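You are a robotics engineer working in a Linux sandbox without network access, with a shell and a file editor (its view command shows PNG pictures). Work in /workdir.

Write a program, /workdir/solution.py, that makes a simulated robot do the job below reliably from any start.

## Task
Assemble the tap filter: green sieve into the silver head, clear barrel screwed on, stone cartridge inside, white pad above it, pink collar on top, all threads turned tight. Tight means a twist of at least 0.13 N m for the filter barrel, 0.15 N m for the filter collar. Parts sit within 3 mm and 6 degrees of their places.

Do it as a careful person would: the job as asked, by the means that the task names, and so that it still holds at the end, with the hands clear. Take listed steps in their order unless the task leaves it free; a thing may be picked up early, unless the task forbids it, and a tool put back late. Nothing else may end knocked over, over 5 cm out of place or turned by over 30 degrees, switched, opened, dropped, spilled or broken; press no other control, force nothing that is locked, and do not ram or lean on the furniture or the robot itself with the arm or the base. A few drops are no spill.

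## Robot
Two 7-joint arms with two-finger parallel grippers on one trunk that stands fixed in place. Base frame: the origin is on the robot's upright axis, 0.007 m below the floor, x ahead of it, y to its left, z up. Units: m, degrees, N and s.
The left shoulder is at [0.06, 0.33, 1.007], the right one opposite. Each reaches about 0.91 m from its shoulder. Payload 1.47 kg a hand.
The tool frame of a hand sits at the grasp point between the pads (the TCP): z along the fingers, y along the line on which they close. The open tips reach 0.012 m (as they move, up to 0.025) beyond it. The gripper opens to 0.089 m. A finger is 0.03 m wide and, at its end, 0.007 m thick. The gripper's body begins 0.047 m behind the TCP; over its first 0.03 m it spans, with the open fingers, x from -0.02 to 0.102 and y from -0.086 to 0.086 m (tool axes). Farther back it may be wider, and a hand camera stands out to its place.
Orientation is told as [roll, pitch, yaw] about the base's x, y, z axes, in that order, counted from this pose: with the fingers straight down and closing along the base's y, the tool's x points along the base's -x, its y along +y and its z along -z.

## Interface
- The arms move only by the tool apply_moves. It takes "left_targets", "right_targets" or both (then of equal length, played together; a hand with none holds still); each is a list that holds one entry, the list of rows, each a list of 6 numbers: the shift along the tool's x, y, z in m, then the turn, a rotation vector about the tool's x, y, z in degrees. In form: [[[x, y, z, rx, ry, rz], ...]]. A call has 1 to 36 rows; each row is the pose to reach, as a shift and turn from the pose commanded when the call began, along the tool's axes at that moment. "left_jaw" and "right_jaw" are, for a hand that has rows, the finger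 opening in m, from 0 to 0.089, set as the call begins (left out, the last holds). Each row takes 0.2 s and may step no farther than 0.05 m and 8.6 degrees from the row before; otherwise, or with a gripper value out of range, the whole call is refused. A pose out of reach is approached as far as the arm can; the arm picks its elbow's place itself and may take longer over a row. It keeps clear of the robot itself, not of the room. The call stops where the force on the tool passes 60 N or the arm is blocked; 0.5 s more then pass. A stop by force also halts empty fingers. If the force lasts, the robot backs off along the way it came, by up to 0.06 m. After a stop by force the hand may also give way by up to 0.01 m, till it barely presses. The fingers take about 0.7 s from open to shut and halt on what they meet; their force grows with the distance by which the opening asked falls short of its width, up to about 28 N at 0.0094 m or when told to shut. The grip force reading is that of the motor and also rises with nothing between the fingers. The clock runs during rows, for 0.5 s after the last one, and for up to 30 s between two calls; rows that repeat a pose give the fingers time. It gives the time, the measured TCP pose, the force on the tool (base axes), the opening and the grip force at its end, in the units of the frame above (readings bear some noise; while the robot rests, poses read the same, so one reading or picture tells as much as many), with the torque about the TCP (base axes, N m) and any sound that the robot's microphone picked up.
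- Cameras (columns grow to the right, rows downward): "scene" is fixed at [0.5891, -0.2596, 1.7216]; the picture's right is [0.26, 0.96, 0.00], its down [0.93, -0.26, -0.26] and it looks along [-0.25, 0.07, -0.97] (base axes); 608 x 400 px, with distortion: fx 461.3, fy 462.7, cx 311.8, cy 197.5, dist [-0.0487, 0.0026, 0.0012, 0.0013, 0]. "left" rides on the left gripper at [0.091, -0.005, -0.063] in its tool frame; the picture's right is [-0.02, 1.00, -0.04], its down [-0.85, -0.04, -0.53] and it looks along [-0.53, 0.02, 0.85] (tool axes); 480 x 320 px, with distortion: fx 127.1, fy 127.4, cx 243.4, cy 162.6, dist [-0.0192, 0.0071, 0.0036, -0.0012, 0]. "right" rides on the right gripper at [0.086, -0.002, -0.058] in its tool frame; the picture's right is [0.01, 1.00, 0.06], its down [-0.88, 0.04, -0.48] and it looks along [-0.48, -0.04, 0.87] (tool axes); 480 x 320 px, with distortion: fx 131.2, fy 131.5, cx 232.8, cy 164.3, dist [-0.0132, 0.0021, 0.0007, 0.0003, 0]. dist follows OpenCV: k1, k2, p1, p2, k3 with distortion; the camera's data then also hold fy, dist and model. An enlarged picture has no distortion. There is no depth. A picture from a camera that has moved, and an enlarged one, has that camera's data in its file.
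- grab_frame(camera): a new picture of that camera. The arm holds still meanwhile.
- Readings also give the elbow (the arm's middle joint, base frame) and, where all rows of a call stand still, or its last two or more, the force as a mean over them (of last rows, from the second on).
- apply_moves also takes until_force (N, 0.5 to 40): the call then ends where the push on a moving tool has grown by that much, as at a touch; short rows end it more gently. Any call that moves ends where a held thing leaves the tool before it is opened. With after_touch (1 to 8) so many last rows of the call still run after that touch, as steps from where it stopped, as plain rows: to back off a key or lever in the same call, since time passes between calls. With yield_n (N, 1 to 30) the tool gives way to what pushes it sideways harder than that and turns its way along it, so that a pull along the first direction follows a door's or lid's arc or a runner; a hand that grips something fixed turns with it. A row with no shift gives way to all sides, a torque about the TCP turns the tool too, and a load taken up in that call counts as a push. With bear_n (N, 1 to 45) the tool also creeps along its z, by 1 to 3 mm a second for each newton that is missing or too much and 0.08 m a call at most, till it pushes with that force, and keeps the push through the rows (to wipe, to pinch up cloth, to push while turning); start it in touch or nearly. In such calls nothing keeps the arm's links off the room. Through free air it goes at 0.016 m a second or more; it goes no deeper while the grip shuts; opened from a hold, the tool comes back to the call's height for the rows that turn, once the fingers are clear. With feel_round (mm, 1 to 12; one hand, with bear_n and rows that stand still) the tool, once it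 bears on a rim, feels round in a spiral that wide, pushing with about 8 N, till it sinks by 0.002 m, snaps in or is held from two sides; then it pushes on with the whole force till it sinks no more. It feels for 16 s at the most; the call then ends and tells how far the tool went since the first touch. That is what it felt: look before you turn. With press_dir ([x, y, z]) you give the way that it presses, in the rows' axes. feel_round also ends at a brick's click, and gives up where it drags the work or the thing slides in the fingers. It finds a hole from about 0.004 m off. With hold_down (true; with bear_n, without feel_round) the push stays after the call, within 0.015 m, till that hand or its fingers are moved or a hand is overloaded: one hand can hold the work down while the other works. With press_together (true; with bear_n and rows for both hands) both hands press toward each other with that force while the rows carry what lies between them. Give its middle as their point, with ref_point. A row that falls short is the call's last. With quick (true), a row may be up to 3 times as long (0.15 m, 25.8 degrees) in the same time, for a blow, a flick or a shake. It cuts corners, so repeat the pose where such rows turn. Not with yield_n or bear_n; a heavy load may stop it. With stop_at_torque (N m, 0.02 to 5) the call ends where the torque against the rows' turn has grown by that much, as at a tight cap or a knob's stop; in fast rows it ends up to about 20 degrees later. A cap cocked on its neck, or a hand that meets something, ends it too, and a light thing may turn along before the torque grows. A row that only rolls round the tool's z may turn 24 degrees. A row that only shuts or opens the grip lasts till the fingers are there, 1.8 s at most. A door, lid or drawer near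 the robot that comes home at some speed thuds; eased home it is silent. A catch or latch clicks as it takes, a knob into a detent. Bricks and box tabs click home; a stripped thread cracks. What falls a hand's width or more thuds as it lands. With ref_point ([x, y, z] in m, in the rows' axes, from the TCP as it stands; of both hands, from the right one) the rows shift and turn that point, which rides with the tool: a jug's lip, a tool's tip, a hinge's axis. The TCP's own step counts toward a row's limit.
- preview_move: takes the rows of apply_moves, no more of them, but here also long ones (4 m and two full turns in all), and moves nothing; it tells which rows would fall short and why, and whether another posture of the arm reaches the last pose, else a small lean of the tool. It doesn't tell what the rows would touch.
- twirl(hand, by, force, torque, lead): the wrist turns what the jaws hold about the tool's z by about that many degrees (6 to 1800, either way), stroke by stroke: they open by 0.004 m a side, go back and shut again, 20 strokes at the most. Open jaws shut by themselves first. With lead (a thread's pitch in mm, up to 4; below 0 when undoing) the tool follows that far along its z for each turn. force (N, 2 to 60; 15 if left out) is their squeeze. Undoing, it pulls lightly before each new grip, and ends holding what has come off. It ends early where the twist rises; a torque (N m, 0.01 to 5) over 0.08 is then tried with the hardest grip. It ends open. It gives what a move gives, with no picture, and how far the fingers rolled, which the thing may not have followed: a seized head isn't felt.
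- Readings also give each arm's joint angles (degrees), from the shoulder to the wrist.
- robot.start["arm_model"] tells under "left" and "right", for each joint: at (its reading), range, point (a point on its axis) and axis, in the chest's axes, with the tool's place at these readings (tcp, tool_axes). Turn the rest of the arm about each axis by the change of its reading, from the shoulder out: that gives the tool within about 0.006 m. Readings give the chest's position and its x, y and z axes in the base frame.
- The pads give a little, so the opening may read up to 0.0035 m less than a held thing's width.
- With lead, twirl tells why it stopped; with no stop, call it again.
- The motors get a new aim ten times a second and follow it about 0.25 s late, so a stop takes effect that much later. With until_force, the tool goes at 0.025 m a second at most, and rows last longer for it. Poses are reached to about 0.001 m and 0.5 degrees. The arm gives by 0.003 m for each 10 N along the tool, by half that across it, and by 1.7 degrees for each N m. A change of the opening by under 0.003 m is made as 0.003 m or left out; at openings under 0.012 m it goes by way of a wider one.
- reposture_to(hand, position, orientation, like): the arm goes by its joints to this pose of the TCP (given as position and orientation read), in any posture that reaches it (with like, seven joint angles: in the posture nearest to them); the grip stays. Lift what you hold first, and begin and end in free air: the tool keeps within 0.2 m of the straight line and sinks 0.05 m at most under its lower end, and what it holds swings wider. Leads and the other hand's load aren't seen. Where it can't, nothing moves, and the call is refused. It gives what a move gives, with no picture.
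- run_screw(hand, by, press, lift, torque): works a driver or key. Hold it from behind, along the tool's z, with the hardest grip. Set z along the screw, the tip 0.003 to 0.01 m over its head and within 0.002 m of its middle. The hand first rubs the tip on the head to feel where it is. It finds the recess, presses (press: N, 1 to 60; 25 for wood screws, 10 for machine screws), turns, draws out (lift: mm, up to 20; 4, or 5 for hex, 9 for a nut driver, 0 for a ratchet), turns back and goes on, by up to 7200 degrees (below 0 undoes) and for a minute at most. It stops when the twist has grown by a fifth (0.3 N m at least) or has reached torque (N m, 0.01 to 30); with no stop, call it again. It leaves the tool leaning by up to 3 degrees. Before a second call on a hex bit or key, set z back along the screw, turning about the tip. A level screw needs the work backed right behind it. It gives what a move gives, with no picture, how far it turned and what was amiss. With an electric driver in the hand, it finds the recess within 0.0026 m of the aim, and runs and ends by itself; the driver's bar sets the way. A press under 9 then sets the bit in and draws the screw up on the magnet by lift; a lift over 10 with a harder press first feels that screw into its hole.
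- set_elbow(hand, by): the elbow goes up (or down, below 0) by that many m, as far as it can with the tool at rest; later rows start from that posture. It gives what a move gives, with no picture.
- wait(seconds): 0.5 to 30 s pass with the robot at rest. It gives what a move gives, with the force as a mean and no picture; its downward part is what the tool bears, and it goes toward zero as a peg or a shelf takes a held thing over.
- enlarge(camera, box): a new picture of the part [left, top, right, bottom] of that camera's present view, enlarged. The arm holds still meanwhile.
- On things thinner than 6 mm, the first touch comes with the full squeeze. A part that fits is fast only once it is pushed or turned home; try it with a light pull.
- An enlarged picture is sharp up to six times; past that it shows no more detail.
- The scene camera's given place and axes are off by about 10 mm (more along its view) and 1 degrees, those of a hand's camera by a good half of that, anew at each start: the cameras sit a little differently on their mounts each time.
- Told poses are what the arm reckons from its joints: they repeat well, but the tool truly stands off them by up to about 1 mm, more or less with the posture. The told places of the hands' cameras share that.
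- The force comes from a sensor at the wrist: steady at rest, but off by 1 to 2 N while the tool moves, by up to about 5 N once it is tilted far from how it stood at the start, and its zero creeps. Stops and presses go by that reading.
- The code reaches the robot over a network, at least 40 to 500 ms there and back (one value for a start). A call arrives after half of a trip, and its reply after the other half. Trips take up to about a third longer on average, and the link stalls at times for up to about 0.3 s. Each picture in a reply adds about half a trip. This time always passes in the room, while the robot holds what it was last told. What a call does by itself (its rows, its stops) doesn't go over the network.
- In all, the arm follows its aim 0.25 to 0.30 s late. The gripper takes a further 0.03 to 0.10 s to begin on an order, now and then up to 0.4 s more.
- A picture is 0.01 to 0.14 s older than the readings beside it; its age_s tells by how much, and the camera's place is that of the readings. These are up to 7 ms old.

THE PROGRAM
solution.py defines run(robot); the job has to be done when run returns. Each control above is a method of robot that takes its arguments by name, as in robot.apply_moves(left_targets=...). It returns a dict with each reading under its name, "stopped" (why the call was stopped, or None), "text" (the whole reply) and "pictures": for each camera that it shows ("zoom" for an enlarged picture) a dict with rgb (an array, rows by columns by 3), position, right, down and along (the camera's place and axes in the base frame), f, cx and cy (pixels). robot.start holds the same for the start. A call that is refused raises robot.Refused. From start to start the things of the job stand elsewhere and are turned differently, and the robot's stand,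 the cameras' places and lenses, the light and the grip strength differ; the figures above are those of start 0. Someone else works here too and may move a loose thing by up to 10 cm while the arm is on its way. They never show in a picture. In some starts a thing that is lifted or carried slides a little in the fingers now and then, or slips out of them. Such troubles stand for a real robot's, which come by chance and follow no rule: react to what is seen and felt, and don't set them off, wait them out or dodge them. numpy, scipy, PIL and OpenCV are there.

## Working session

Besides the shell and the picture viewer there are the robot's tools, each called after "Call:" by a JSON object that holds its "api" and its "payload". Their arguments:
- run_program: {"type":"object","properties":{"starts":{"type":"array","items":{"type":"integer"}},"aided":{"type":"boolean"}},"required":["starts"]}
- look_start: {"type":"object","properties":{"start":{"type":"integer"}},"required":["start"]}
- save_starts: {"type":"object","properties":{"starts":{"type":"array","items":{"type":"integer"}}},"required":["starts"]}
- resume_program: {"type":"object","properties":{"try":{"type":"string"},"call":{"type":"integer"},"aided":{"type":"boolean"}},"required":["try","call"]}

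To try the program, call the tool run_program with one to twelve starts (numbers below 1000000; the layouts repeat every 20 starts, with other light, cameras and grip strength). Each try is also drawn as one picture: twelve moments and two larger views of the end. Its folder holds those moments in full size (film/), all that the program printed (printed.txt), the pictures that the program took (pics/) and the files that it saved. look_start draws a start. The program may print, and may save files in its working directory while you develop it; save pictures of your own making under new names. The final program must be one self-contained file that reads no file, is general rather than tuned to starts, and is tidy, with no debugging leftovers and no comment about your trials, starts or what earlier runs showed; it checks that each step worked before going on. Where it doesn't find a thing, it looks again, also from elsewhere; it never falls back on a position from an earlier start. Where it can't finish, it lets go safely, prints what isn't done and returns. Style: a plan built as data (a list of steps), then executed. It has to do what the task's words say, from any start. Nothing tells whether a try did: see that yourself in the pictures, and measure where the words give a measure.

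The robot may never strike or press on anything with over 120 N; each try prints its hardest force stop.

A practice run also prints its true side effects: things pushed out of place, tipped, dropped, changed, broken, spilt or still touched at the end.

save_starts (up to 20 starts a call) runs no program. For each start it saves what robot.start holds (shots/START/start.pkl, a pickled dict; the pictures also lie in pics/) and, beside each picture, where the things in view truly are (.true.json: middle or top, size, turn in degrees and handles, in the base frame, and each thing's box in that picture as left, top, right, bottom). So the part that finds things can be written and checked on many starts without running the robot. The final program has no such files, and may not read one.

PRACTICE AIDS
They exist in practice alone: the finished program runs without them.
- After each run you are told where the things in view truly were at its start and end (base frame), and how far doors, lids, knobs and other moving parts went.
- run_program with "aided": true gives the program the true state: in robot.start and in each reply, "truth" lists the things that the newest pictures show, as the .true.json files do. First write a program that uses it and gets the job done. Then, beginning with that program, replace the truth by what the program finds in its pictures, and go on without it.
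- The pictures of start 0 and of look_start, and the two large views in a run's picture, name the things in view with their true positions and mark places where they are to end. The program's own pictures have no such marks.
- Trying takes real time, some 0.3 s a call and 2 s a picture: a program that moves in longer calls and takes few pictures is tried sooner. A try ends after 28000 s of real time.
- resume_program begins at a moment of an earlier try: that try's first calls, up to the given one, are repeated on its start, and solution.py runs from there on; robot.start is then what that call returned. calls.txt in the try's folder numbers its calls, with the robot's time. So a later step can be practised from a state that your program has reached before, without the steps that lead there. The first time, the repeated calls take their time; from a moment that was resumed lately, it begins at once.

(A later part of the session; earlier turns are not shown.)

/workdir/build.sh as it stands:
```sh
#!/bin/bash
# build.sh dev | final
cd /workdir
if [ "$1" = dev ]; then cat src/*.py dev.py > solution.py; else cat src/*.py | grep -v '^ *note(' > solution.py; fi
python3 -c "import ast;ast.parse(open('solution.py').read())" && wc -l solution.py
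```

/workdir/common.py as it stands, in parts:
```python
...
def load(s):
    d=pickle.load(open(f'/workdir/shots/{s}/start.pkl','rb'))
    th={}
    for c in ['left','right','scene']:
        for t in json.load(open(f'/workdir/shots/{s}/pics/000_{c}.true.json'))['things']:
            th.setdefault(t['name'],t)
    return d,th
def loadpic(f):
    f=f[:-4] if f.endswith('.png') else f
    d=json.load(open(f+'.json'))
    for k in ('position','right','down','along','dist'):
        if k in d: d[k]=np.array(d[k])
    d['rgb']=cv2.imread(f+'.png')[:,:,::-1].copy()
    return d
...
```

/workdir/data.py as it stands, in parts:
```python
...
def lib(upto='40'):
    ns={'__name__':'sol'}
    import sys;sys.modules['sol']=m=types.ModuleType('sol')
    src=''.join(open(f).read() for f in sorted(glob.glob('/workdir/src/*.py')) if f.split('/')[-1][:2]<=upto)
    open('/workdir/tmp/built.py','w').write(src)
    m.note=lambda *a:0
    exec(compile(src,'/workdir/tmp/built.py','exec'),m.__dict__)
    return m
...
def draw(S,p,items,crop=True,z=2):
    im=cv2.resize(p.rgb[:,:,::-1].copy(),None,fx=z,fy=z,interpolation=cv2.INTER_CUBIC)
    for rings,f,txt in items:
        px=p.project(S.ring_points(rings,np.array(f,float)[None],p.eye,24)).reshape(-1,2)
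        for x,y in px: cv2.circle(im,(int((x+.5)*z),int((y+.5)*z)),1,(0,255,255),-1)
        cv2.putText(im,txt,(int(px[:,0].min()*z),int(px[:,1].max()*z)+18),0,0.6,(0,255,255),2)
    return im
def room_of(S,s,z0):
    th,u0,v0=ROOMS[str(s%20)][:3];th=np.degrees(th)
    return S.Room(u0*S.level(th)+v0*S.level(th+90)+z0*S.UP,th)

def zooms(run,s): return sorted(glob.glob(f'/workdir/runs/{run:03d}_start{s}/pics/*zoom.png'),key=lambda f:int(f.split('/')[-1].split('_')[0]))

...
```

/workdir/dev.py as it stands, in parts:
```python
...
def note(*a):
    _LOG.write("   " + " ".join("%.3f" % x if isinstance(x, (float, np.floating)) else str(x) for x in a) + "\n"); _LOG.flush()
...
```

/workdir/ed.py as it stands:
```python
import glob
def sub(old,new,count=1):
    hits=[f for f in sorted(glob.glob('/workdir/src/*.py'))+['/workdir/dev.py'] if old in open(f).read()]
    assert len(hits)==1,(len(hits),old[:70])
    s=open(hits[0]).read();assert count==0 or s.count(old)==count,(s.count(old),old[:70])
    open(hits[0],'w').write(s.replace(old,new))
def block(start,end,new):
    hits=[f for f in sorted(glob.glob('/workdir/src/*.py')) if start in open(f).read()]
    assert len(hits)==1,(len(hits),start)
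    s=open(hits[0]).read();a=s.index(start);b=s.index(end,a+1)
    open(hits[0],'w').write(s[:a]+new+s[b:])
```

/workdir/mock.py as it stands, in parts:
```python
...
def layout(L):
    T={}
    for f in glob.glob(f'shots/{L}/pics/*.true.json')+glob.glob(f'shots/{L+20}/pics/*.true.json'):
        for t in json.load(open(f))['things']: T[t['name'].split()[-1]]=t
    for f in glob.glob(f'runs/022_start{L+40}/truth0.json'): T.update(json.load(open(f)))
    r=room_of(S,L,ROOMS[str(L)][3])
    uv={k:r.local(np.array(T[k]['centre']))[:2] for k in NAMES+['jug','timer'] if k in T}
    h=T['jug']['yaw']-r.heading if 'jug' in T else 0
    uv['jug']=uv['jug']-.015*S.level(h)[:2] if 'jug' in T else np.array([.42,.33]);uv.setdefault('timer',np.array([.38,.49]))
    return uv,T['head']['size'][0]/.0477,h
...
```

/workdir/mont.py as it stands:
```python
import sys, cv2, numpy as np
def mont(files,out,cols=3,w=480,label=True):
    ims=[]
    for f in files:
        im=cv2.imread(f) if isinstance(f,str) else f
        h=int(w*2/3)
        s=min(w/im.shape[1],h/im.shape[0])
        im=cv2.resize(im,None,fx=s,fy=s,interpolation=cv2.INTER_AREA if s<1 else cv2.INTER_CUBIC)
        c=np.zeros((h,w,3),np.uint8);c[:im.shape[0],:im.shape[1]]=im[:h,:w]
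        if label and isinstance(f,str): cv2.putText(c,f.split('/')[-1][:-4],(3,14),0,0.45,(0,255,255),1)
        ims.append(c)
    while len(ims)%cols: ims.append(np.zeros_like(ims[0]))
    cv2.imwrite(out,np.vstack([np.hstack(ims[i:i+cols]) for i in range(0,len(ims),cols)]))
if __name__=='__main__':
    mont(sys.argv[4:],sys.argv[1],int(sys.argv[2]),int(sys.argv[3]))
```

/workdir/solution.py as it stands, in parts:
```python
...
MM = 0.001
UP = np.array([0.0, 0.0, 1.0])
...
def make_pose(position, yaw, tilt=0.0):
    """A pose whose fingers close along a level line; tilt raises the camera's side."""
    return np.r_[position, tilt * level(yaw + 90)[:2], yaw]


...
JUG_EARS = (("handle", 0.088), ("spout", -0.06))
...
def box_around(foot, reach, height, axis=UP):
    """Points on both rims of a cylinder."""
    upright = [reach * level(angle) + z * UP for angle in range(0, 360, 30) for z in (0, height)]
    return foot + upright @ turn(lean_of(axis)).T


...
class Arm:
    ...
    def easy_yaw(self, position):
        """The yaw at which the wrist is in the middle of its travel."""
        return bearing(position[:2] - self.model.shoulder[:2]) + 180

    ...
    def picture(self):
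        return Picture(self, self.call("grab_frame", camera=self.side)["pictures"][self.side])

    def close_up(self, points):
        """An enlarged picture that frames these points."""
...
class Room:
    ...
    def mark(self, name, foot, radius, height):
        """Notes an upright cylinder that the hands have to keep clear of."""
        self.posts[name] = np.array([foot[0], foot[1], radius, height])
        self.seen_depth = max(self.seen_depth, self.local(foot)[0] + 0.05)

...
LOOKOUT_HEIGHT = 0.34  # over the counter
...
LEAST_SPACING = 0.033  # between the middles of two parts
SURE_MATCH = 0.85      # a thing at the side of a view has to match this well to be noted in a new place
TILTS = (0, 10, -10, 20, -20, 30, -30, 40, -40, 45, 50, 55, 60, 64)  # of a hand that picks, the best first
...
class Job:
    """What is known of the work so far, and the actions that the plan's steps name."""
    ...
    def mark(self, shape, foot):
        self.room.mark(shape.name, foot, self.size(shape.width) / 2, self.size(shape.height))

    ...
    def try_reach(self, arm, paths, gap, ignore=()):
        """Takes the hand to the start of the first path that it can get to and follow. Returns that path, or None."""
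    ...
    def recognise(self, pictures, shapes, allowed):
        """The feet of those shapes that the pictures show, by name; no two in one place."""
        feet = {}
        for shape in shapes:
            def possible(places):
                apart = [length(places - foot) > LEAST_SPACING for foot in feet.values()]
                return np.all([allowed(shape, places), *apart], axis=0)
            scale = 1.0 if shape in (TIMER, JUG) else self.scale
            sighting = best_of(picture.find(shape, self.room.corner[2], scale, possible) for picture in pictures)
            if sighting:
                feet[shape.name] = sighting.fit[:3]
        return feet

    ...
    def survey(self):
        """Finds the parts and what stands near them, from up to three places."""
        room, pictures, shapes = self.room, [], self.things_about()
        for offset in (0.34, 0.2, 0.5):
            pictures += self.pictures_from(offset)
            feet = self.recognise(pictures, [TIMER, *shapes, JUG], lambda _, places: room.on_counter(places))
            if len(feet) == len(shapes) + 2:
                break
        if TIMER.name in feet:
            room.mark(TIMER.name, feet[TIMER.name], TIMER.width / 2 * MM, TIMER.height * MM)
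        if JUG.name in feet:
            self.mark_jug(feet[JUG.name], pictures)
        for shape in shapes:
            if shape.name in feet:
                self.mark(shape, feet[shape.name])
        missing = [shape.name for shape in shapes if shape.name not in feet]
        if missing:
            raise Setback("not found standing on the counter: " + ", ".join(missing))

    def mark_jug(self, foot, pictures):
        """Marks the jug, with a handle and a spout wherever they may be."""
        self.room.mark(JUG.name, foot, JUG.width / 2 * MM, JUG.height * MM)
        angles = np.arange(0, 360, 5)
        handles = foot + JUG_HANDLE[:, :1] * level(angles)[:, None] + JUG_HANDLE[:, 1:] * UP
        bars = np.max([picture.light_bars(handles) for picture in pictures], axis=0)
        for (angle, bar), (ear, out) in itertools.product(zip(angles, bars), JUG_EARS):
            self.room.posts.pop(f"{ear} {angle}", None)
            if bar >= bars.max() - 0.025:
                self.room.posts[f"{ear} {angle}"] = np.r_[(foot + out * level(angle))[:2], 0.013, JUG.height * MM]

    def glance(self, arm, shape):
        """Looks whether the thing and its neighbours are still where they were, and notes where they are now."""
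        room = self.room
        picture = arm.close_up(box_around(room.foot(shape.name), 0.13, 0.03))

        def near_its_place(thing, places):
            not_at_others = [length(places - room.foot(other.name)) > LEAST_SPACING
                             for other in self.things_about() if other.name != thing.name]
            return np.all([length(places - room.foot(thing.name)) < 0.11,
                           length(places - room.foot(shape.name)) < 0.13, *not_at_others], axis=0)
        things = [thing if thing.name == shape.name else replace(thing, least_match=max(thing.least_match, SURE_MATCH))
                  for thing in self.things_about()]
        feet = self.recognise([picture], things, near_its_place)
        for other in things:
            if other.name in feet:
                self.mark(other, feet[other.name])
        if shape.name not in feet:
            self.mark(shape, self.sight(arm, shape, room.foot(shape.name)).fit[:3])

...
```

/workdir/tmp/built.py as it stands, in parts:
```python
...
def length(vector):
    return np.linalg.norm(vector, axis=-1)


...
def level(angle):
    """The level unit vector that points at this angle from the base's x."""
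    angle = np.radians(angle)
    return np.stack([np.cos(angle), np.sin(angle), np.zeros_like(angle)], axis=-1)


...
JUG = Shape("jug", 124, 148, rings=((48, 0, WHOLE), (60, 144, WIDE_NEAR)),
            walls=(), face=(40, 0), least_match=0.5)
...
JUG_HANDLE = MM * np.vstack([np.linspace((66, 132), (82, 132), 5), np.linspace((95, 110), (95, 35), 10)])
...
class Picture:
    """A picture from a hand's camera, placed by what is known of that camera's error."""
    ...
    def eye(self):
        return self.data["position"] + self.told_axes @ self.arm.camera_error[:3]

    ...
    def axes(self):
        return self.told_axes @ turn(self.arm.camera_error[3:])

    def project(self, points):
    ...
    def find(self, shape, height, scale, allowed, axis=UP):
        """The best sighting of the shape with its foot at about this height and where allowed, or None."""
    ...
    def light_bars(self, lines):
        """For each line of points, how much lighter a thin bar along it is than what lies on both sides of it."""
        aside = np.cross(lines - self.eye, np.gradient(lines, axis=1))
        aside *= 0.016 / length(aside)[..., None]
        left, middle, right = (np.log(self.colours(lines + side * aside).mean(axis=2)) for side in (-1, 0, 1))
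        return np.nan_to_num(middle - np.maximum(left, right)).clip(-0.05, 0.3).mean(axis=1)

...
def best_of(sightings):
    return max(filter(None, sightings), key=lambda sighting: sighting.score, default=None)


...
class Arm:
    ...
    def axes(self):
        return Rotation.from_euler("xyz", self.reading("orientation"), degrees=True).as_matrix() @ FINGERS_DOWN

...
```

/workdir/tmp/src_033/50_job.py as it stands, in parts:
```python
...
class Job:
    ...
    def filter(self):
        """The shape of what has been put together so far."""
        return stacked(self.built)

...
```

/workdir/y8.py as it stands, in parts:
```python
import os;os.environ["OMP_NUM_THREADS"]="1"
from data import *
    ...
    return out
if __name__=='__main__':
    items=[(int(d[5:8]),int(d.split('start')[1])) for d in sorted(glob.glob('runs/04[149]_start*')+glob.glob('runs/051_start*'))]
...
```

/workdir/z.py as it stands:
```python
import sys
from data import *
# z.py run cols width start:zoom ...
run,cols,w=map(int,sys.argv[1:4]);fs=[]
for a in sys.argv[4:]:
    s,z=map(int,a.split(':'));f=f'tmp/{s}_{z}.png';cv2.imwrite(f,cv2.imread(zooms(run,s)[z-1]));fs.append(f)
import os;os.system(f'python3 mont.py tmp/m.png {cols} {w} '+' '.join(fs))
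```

View /workdir/runs/053_start157/film.png

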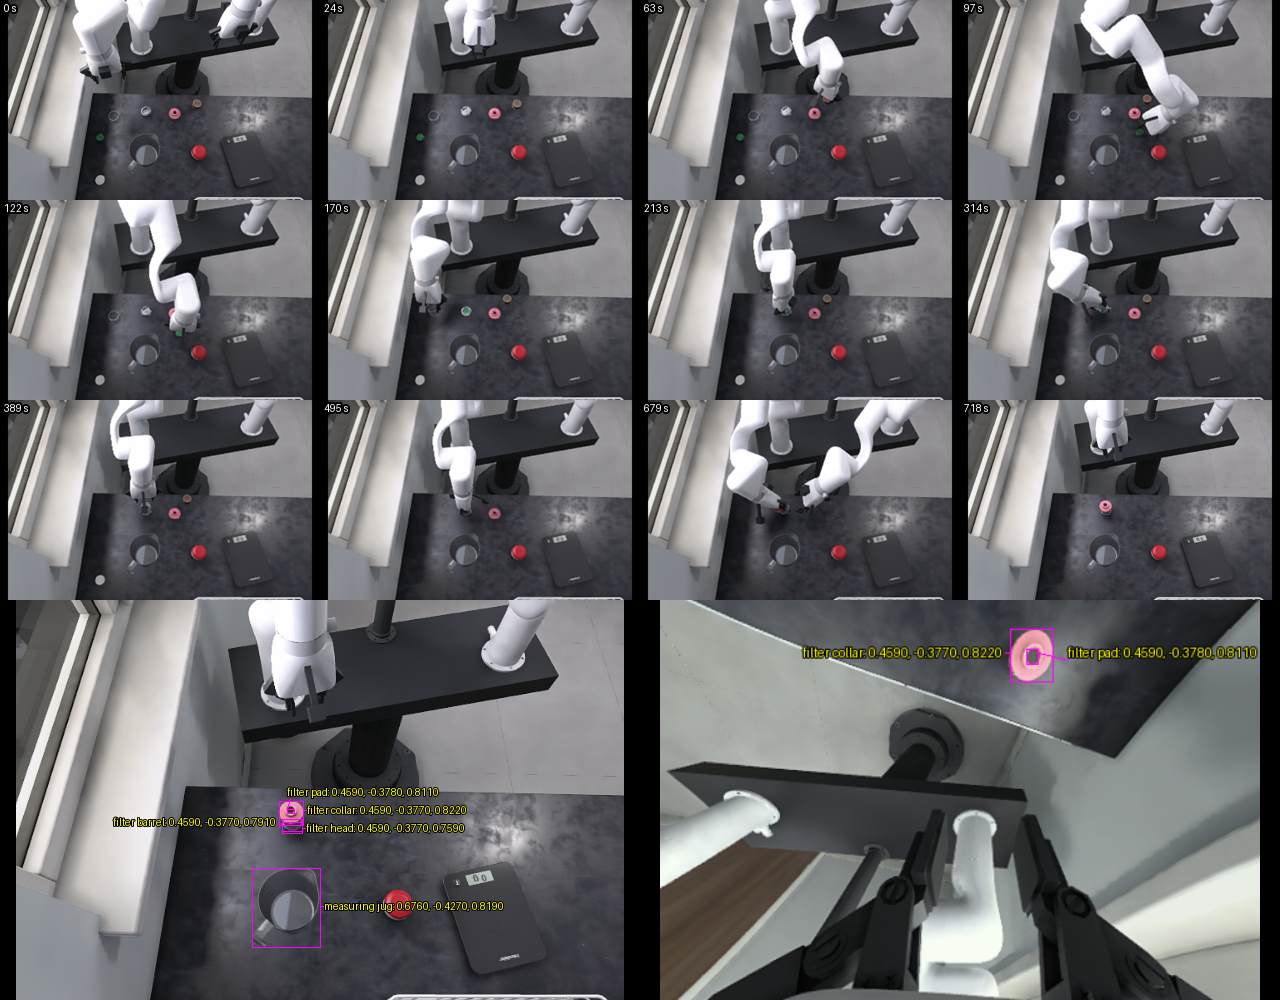

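```bash
cd /workdir && cat > y11.py <<'E'
from data import *
S=lib('50');np.set_printoptions(precision=3,suppress=True,linewidth=200)
fs=sorted(glob.glob('runs/053_start157/film/*.png'))
def crop(f): return cv2.GaussianBlur(cv2.imread(f,0).astype(np.float32),(0,0),.7)[312:352,228:268]
for f in fs: print(f.split('/')[-1],np.round(cv2.findTransformECC(crop(fs[0]),crop(f),np.eye(2,3,dtype=np.float32),cv2.MOTION_TRANSLATION)[1][:,2],1),end='; ')
print()
arm=types.SimpleNamespace(camera_error=np.zeros(6),calibrated=True)
for r,s in((53,157),(51,137)):
    ps=[S.Picture(arm,loadpic(f)) for f in zooms(r,s)[15:21]]
    g=S.best_of(p.find(S.JUG,.746,1.0,lambda q:S.length(q-[.67,-.42,.746])<.2) for p in ps)
    angles=np.arange(0,360,5);foot=g.fit[:3]
    handles=foot+S.JUG_HANDLE[:,:1]*S.level(angles)[:,None]+S.JUG_HANDLE[:,1:]*S.UP
    bars=np.max([p.light_bars(handles) for p in ps],axis=0)
    print(s,g.fit,round(g.score,2),angles[bars>=bars.max()-.025],bars.max())
for z in(48,49,50): 
    p=S.Picture(arm,loadpic(zooms(53,157)[z-1]));print(z,p.eye,p.axes[:,2])
E
python3 y11.py; python3 z.py 53 3 400 157:48 157:22 160:44
```

```text
00_0s.png [ 0. -0.]; 01_24s.png [-0.2 -0. ]; 02_63s.png [-0.2 -0. ]; 03_97s.png [-0.2 -0.1]; 04_122s.png [-0.2 -0.1]; 05_170s.png [-0.2 -0. ]; 06_213s.png [-0.2 -0.1]; 07_314s.png [-0.2  0. ]; 08_389s.png [-0.2 -0. ]; 09_495s.png [-1.3 -1. ]; 10_679s.png [-1.3 -1. ]; 11_718s.png [-1.2 -0.9]; 
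157 [ 0.668 -0.418  0.746  1.014  0.     0.   ] 0.67 [200 205 210 215 220 270] 0.036166094
137 [ 0.671 -0.423  0.746  1.007  0.     0.   ] 0.86 [310 315] 0.12152098
48 [ 0.741 -0.494  0.841] [-0.159 -0.901 -0.403]
49 [ 0.649 -0.173  0.886] [-0.189 -0.557 -0.809]
50 [ 0.649 -0.174  0.831] [-0.188 -0.557 -0.809]
```

View /workdir/tmp/m.png

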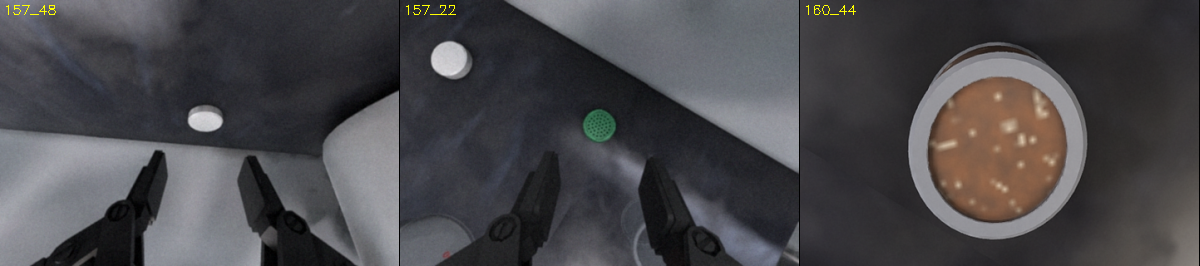

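```bash
cd /workdir && cat > y12.py <<'E'
from data import *
S=lib('50');np.set_printoptions(precision=2,suppress=True,linewidth=200)
arm=types.SimpleNamespace(camera_error=np.zeros(6),calibrated=True);ims=[]
for r,s,foot in((53,157,[.668,-.418,.746]),(51,137,[.671,-.423,.746])):
    p=S.Picture(arm,loadpic(zooms(r,s)[18]));foot=np.array(foot)
    im=draw(S,p,[(S.JUG.rings,[*foot,1.01,0,0],'')],z=2).astype(np.uint8)
    for x,y in p.project(foot+S.JUG_HANDLE[:,:1]*S.level(310)+S.JUG_HANDLE[:,1:]*S.UP): cv2.circle(im,(int(2*x+1),int(2*y+1)),2,(0,0,255),-1)
    cx,cy=(2*p.project(foot+.08*S.UP)).astype(int)
    im=cv2.copyMakeBorder(im,300,300,300,300,0);ims.append(im[cy+110:cy+490,cx+130:cx+550])
ims.append(cv2.resize(cv2.imread(zooms(53,160)[41]),(570,380))[:,100:470])
cv2.imwrite('tmp/m.png',np.hstack(ims))
E
python3 y12.py
```

```text
(no output)
```

View /workdir/tmp/m.png

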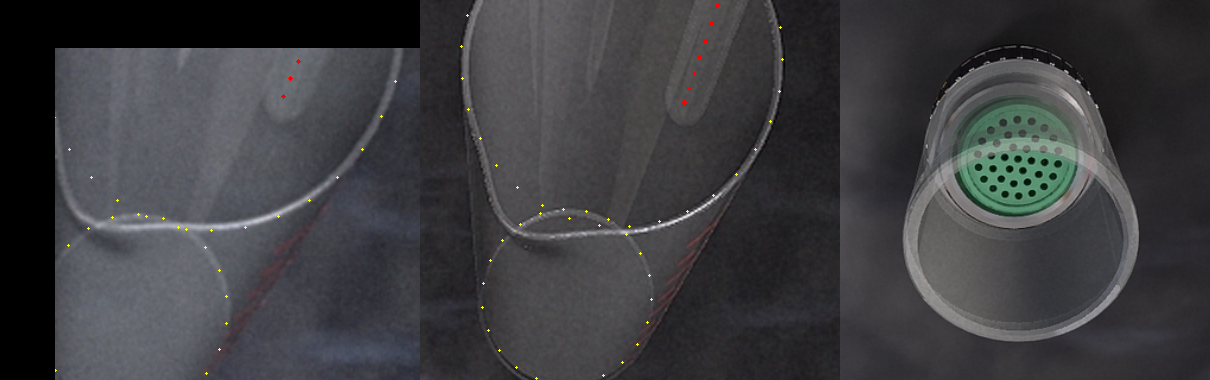

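```bash
cd /workdir && cat > y13.py <<'E'
import os;os.environ["OMP_NUM_THREADS"]="1"
from data import *
from multiprocessing import Pool
S=lib('50')
def one(a):
    r,s=a;L=s%20;T={}
    for f in glob.glob(f'shots/{L}/pics/*.true.json')+glob.glob(f'shots/{L+20}/pics/*.true.json'):
        for t in json.load(open(f))['things']: T[t['name'].split()[-1]]=t
    for f in glob.glob(f'runs/022_start{L+40}/truth0.json'): T.update(json.load(open(f)))
    if not zooms(r,s) or 'jug' not in T: return None
    h=T['head']['centre'][2]-T['head']['size'][2]/2;room=room_of(S,s,h)
    arm=types.SimpleNamespace(camera_error=np.zeros(6),calibrated=False)
    ps=[S.Picture(arm,loadpic(f)) for f in zooms(r,s)[:6]]
    g=S.best_of(p.find(S.JUG,h,1.0,room.on_counter) for p in ps)
    if not g: return (0,f'{s}:nojug')
    angles=np.arange(0,360,5);foot=g.fit[:3]
    handles=foot+S.JUG_HANDLE[:,:1]*S.level(angles)[:,None]+S.JUG_HANDLE[:,1:]*S.UP
    bars=np.max([p.light_bars(handles) for p in ps],axis=0)
    err=np.abs((angles[bars>=bars.max()-.025]-T['jug']['yaw']+180)%360-180).min()
    return (bars.max(),'%d:%.2f%s'%(s,bars.max(),'' if err<8 else '(WRONG %d)'%err))
if __name__=='__main__':
    items=[(int(d[5:8]),int(d.split('start')[1])) for d in sorted(glob.glob('runs/04[49]_start*')+glob.glob('runs/05[123]_start*'))]
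    print(' '.join(t for _,t in sorted(filter(None,Pool(2).map(one,items)))))
E
timeout 550 python3 y13.py
```

```text
120:nojug 140:nojug 148:0.08 157:0.08 108:0.09 143:0.10 128:0.12 103:0.13 163:0.13 123:0.14 137:0.14 130:0.14 161:0.14 141:0.14 129:0.16 134:0.19 107:0.21 154:0.23 121:0.23 132:0.24 153:0.27 135:0.27 115:0.28 144:0.28 152:0.29 150:0.29 147:0.29 160:0.29 155:0.30 133:0.30 146:0.30 104:0.30 106:0.30 113:0.30 124:0.30 126:0.30 127:0.30 131:0.30 149:0.30 151:0.30 164:0.30 167:0.30
```

```bash
cd /workdir && python3 - <<'E'
from ed import *
block('''    def mark_jug(self, foot, pictures):''','''    def glance(''','''    def mark_jug(self, foot, pictures):
        """Marks the jug, with a handle and a spout wherever they may be. Looks again if the handle is not plain."""
        arm, height = self.right, JUG.height * MM
        self.room.mark(JUG.name, foot, JUG.width / 2 * MM, height)
        angles, yaw = np.arange(0, 360, 5), arm.easy_yaw(foot)
        handles = foot + JUG_HANDLE[:, :1] * level(angles)[:, None] + JUG_HANDLE[:, 1:] * UP
        bars = np.max([picture.light_bars(handles) for picture in pictures], axis=0)
        views = ([make_pose(foot + LOOKOUT_HEIGHT * UP + back * level(yaw), yaw, tilt)]
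                 for back in (0.1, 0.18, 0.26, 0.34) for tilt in (45, 30))
        if bars.max() < PLAIN_HANDLE and self.try_reach(arm, views, 0.02):
            bars = np.maximum(bars, arm.close_up(box_around(foot, 0.13, height)).light_bars(handles))
        note("handle", bars.max(), angles[bars >= bars.max() - 0.025])
        for (angle, bar), (ear, out) in itertools.product(zip(angles, bars), JUG_EARS):
            self.room.posts.pop(f"{ear} {angle}", None)
            if bar >= bars.max() - 0.025 or bars.max() < PLAIN_HANDLE:
                self.room.posts[f"{ear} {angle}"] = np.r_[(foot + out * level(angle))[:2], 0.013, height]

''')
sub('''        if JUG.name in feet:
            self.mark_jug(feet[JUG.name], pictures)
        for shape in shapes:
            if shape.name in feet:
                self.mark(shape, feet[shape.name])
''','''        for shape in shapes:
            if shape.name in feet:
                self.mark(shape, feet[shape.name])
        if JUG.name in feet:
            self.mark_jug(feet[JUG.name], pictures)
''')
sub('''SURE_MATCH = 0.85 ''','''PLAIN_HANDLE = 0.075   # the jug's handle has to be this much lighter than its background to be believed
SURE_MATCH = 0.85 ''')
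E
./build.sh dev >/dev/null && timeout 500 python3 mock.py 0 20 | tail -3
# experiment: opening steps only, the extra look forced by hiding the handle in the survey's pictures
./build.sh dev >/dev/null; cat >> solution.py <<'E'

_mj = Job.mark_jug
class _Blind:
    def light_bars(s, lines): return np.zeros(len(lines))
def _m(self, foot, pictures):
    _mj(self, foot, [_Blind()]); print("handle at", [int(k.split()[1]) - 360 for k in self.room.posts if k.startswith("handle")][:8])
Job.mark_jug = _m
PLAN = PLAN[:2]
E
```

```text
failed 0 of 20
```

Call:
{"api": "run_program", "payload": {"starts": [157,166,141], "aided": true}}

```text
start 157: the program ran to its end; ended at 34 s after 21 calls; force stops 0; side effects: none; picture: runs/056_start157/film.png
truly, at the start (base frame, m): filter head middle [0.462, -0.378, 0.759], turned 81.0 degrees; filter sieve middle [0.544, -0.606, 0.757], turned 36.0 degrees; stone cartridge middle [0.479, -0.131, 0.763], turned 57.0 degrees; filter pad middle [0.727, -0.627, 0.752], turned -108.0 degrees; filter barrel middle [0.467, -0.527, 0.774], turned -3.0 degrees; filter collar middle [0.499, -0.246, 0.76], turned -117.0 degrees; measuring jug middle [0.676, -0.426, 0.819], turned -50.0 degrees; kitchen scale tare button middle [0.684, -0.041, 0.765], slid to -0.0 (shut 0.0, open 0.002)
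truly, at the end (base frame, m): filter head middle [0.462, -0.378, 0.759], turned 81.0 degrees; filter sieve middle [0.544, -0.606, 0.757], turned 36.0 degrees; stone cartridge middle [0.479, -0.131, 0.763], turned 57.0 degrees; filter pad middle [0.727, -0.627, 0.752], turned -108.0 degrees; filter barrel middle [0.467, -0.527, 0.774], turned -3.0 degrees; filter collar middle [0.499, -0.246, 0.76], turned -117.0 degrees; measuring jug middle [0.676, -0.426, 0.819], turned -50.0 degrees; dial middle [0.707, -0.19, 0.794], turned to 0.0 degrees (shut 0.0, open 355.0); kitchen timer middle [0.707, -0.19, 0.764], turned -154.0 degrees
truly, parts that move: kitchen scale tare button slides from 0 (shut) to 2 (open) mm: -0 at the start, -0 to -0 on the way, -0 at the end; dial turns from 0 (shut) to 355 (open) degrees: 0 at the start, 0 to 0 on the way, 0 at the end
handle at [-50, -45]
The tap filter is assembled.

start 166: the program ran to its end; ended at 25 s after 17 calls; force stops 0; side effects: none; picture: runs/056_start166/film.png
truly, at the start (base frame, m): filter head middle [0.644, 0.165, 0.753], turned -54.0 degrees; filter sieve middle [0.46, 0.121, 0.751], turned -179.0 degrees; stone cartridge middle [0.536, 0.029, 0.757], turned -126.0 degrees; filter pad middle [0.526, -0.113, 0.746], turned 86.0 degrees; filter barrel middle [0.513, 0.128, 0.767], turned 155.0 degrees; filter collar middle [0.663, -0.05, 0.754], turned 60.0 degrees; kitchen scale tare button middle [0.59, 0.342, 0.76], slid to -0.0 (shut 0.0, open 0.002); kitchen scale middle [0.69, 0.366, 0.75], turned -109.0 degrees; top drawer middle [0.55, 0.339, 0.611], slid to 0.0267 (shut 0.0, open 0.38)
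truly, at the end (base frame, m): filter head middle [0.644, 0.165, 0.753], turned -54.0 degrees; filter sieve middle [0.46, 0.121, 0.751], turned -179.0 degrees; stone cartridge middle [0.536, 0.029, 0.757], turned -126.0 degrees; filter pad middle [0.526, -0.113, 0.746], turned 86.0 degrees; filter barrel middle [0.513, 0.128, 0.767], turned 155.0 degrees; filter collar middle [0.663, -0.05, 0.754], turned 60.0 degrees; measuring jug middle [0.8, -0.074, 0.813], turned -87.0 degrees; dial middle [0.819, 0.153, 0.789], turned to -0.0 degrees (shut 0.0, open 355.0); kitchen timer middle [0.819, 0.153, 0.758], turned -53.0 degrees; rice cooker heat dial middle [1.015, 0.009, 0.791], turned to 210.0 degrees (shut 210.0, open 0.0)
truly, parts that move: kitchen scale tare button slides from 0 (shut) to 2 (open) mm: -0 at the start, -0 to -0 on the way, -0 at the end; top drawer slides from 0 (shut) to 380 (open) mm: 26.7 at the start, 26.7 to 26.7 on the way, 26.7 at the end; dial turns from 0 (shut) to 355 (open) degrees: -0 at the start, -0 to -0 on the way, -0 at the end; rice cooker heat dial turns from 210 (shut) to 0 (open) degrees: 210 at the start, 210 to 210 on the way, 210 at the end
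handle at [-85]
The tap filter is assembled.

start 141: the program ran to its end; ended at 25 s after 17 calls; force stops 0; side effects: none; picture: runs/056_start141/film.png
truly, at the start (base frame, m): filter head middle [0.651, -0.027, 0.77], turned 16.0 degrees; filter sieve middle [0.699, 0.114, 0.768], turned 161.0 degrees; stone cartridge middle [0.578, 0.128, 0.774], turned -36.0 degrees; filter pad middle [0.909, 0.144, 0.763], turned -138.0 degrees; filter barrel middle [0.672, -0.137, 0.785], turned 105.0 degrees; filter collar middle [0.471, 0.174, 0.771], turned -17.0 degrees; dial middle [0.639, 0.298, 0.806], turned to 0.0 degrees (shut 0.0, open 355.0); kitchen scale tare button middle [0.441, 0.435, 0.777], slid to -0.0 (shut 0.0, open 0.002); kitchen timer middle [0.639, 0.298, 0.775], turned -60.0 degrees; kitchen scale middle [0.526, 0.492, 0.767], turned -89.0 degrees; measuring jug middle [0.8, 0.254, 0.83], turned -32.0 degrees
truly, at the end (base frame, m): filter head middle [0.651, -0.027, 0.77], turned 16.0 degrees; filter sieve middle [0.699, 0.114, 0.768], turned 161.0 degrees; stone cartridge middle [0.578, 0.128, 0.774], turned -36.0 degrees; filter pad middle [0.909, 0.144, 0.763], turned -138.0 degrees; filter barrel middle [0.672, -0.137, 0.785], turned 105.0 degrees; filter collar middle [0.471, 0.174, 0.771], turned -17.0 degrees; measuring jug middle [0.8, 0.254, 0.83], turned -32.0 degrees; dial middle [0.639, 0.298, 0.806], turned to 0.0 degrees (shut 0.0, open 355.0); kitchen timer middle [0.639, 0.298, 0.775], turned -60.0 degrees; kitchen scale tare button middle [0.441, 0.435, 0.777], slid to -0.0 (shut 0.0, open 0.002); rice cooker heat dial middle [0.917, 0.219, 0.812], turned to 210.0 degrees (shut 210.0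, open 0.0); kitchen scale middle [0.526, 0.492, 0.767], turned -89.0 degrees; rice cooker lid middle [1.051, 0.236, 0.982], turned -83.0 degrees
truly, parts that move: dial turns from 0 (shut) to 355 (open) degrees: 0 at the start, 0 to 0 on the way, 0 at the end; kitchen scale tare button slides from 0 (shut) to 2 (open) mm: -0 at the start, -0 to -0 on the way, -0 at the end; rice cooker heat dial turns from 210 (shut) to 0 (open) degrees: 210 at the start, 210 to 210 on the way, 210 at the end
handle at [-35]
The tap filter is assembled.
```

```bash
cd /workdir && ./build.sh final && awk 'length > 120' solution.py; grep -H handle runs/055_*/log.txt
```

```text
1594 solution.pygrep: runs/055_*/log.txt: No such file or directory
```

```bash
cd /workdir && cp solution.py tmp/final_057.py && tail -32 solution.py | head -8 && grep -c "note(" solution.py
```

```text
    Step("turn the collar tight", Job.tighten, (0.15,)),
    Step("check the collar's seat", Job.inspect),
    Step("take the hands away", Job.withdraw),
]
GIVE_UP = Step("let go safely", Job.give_up)
TRIES_PER_STEP = 7


0
```

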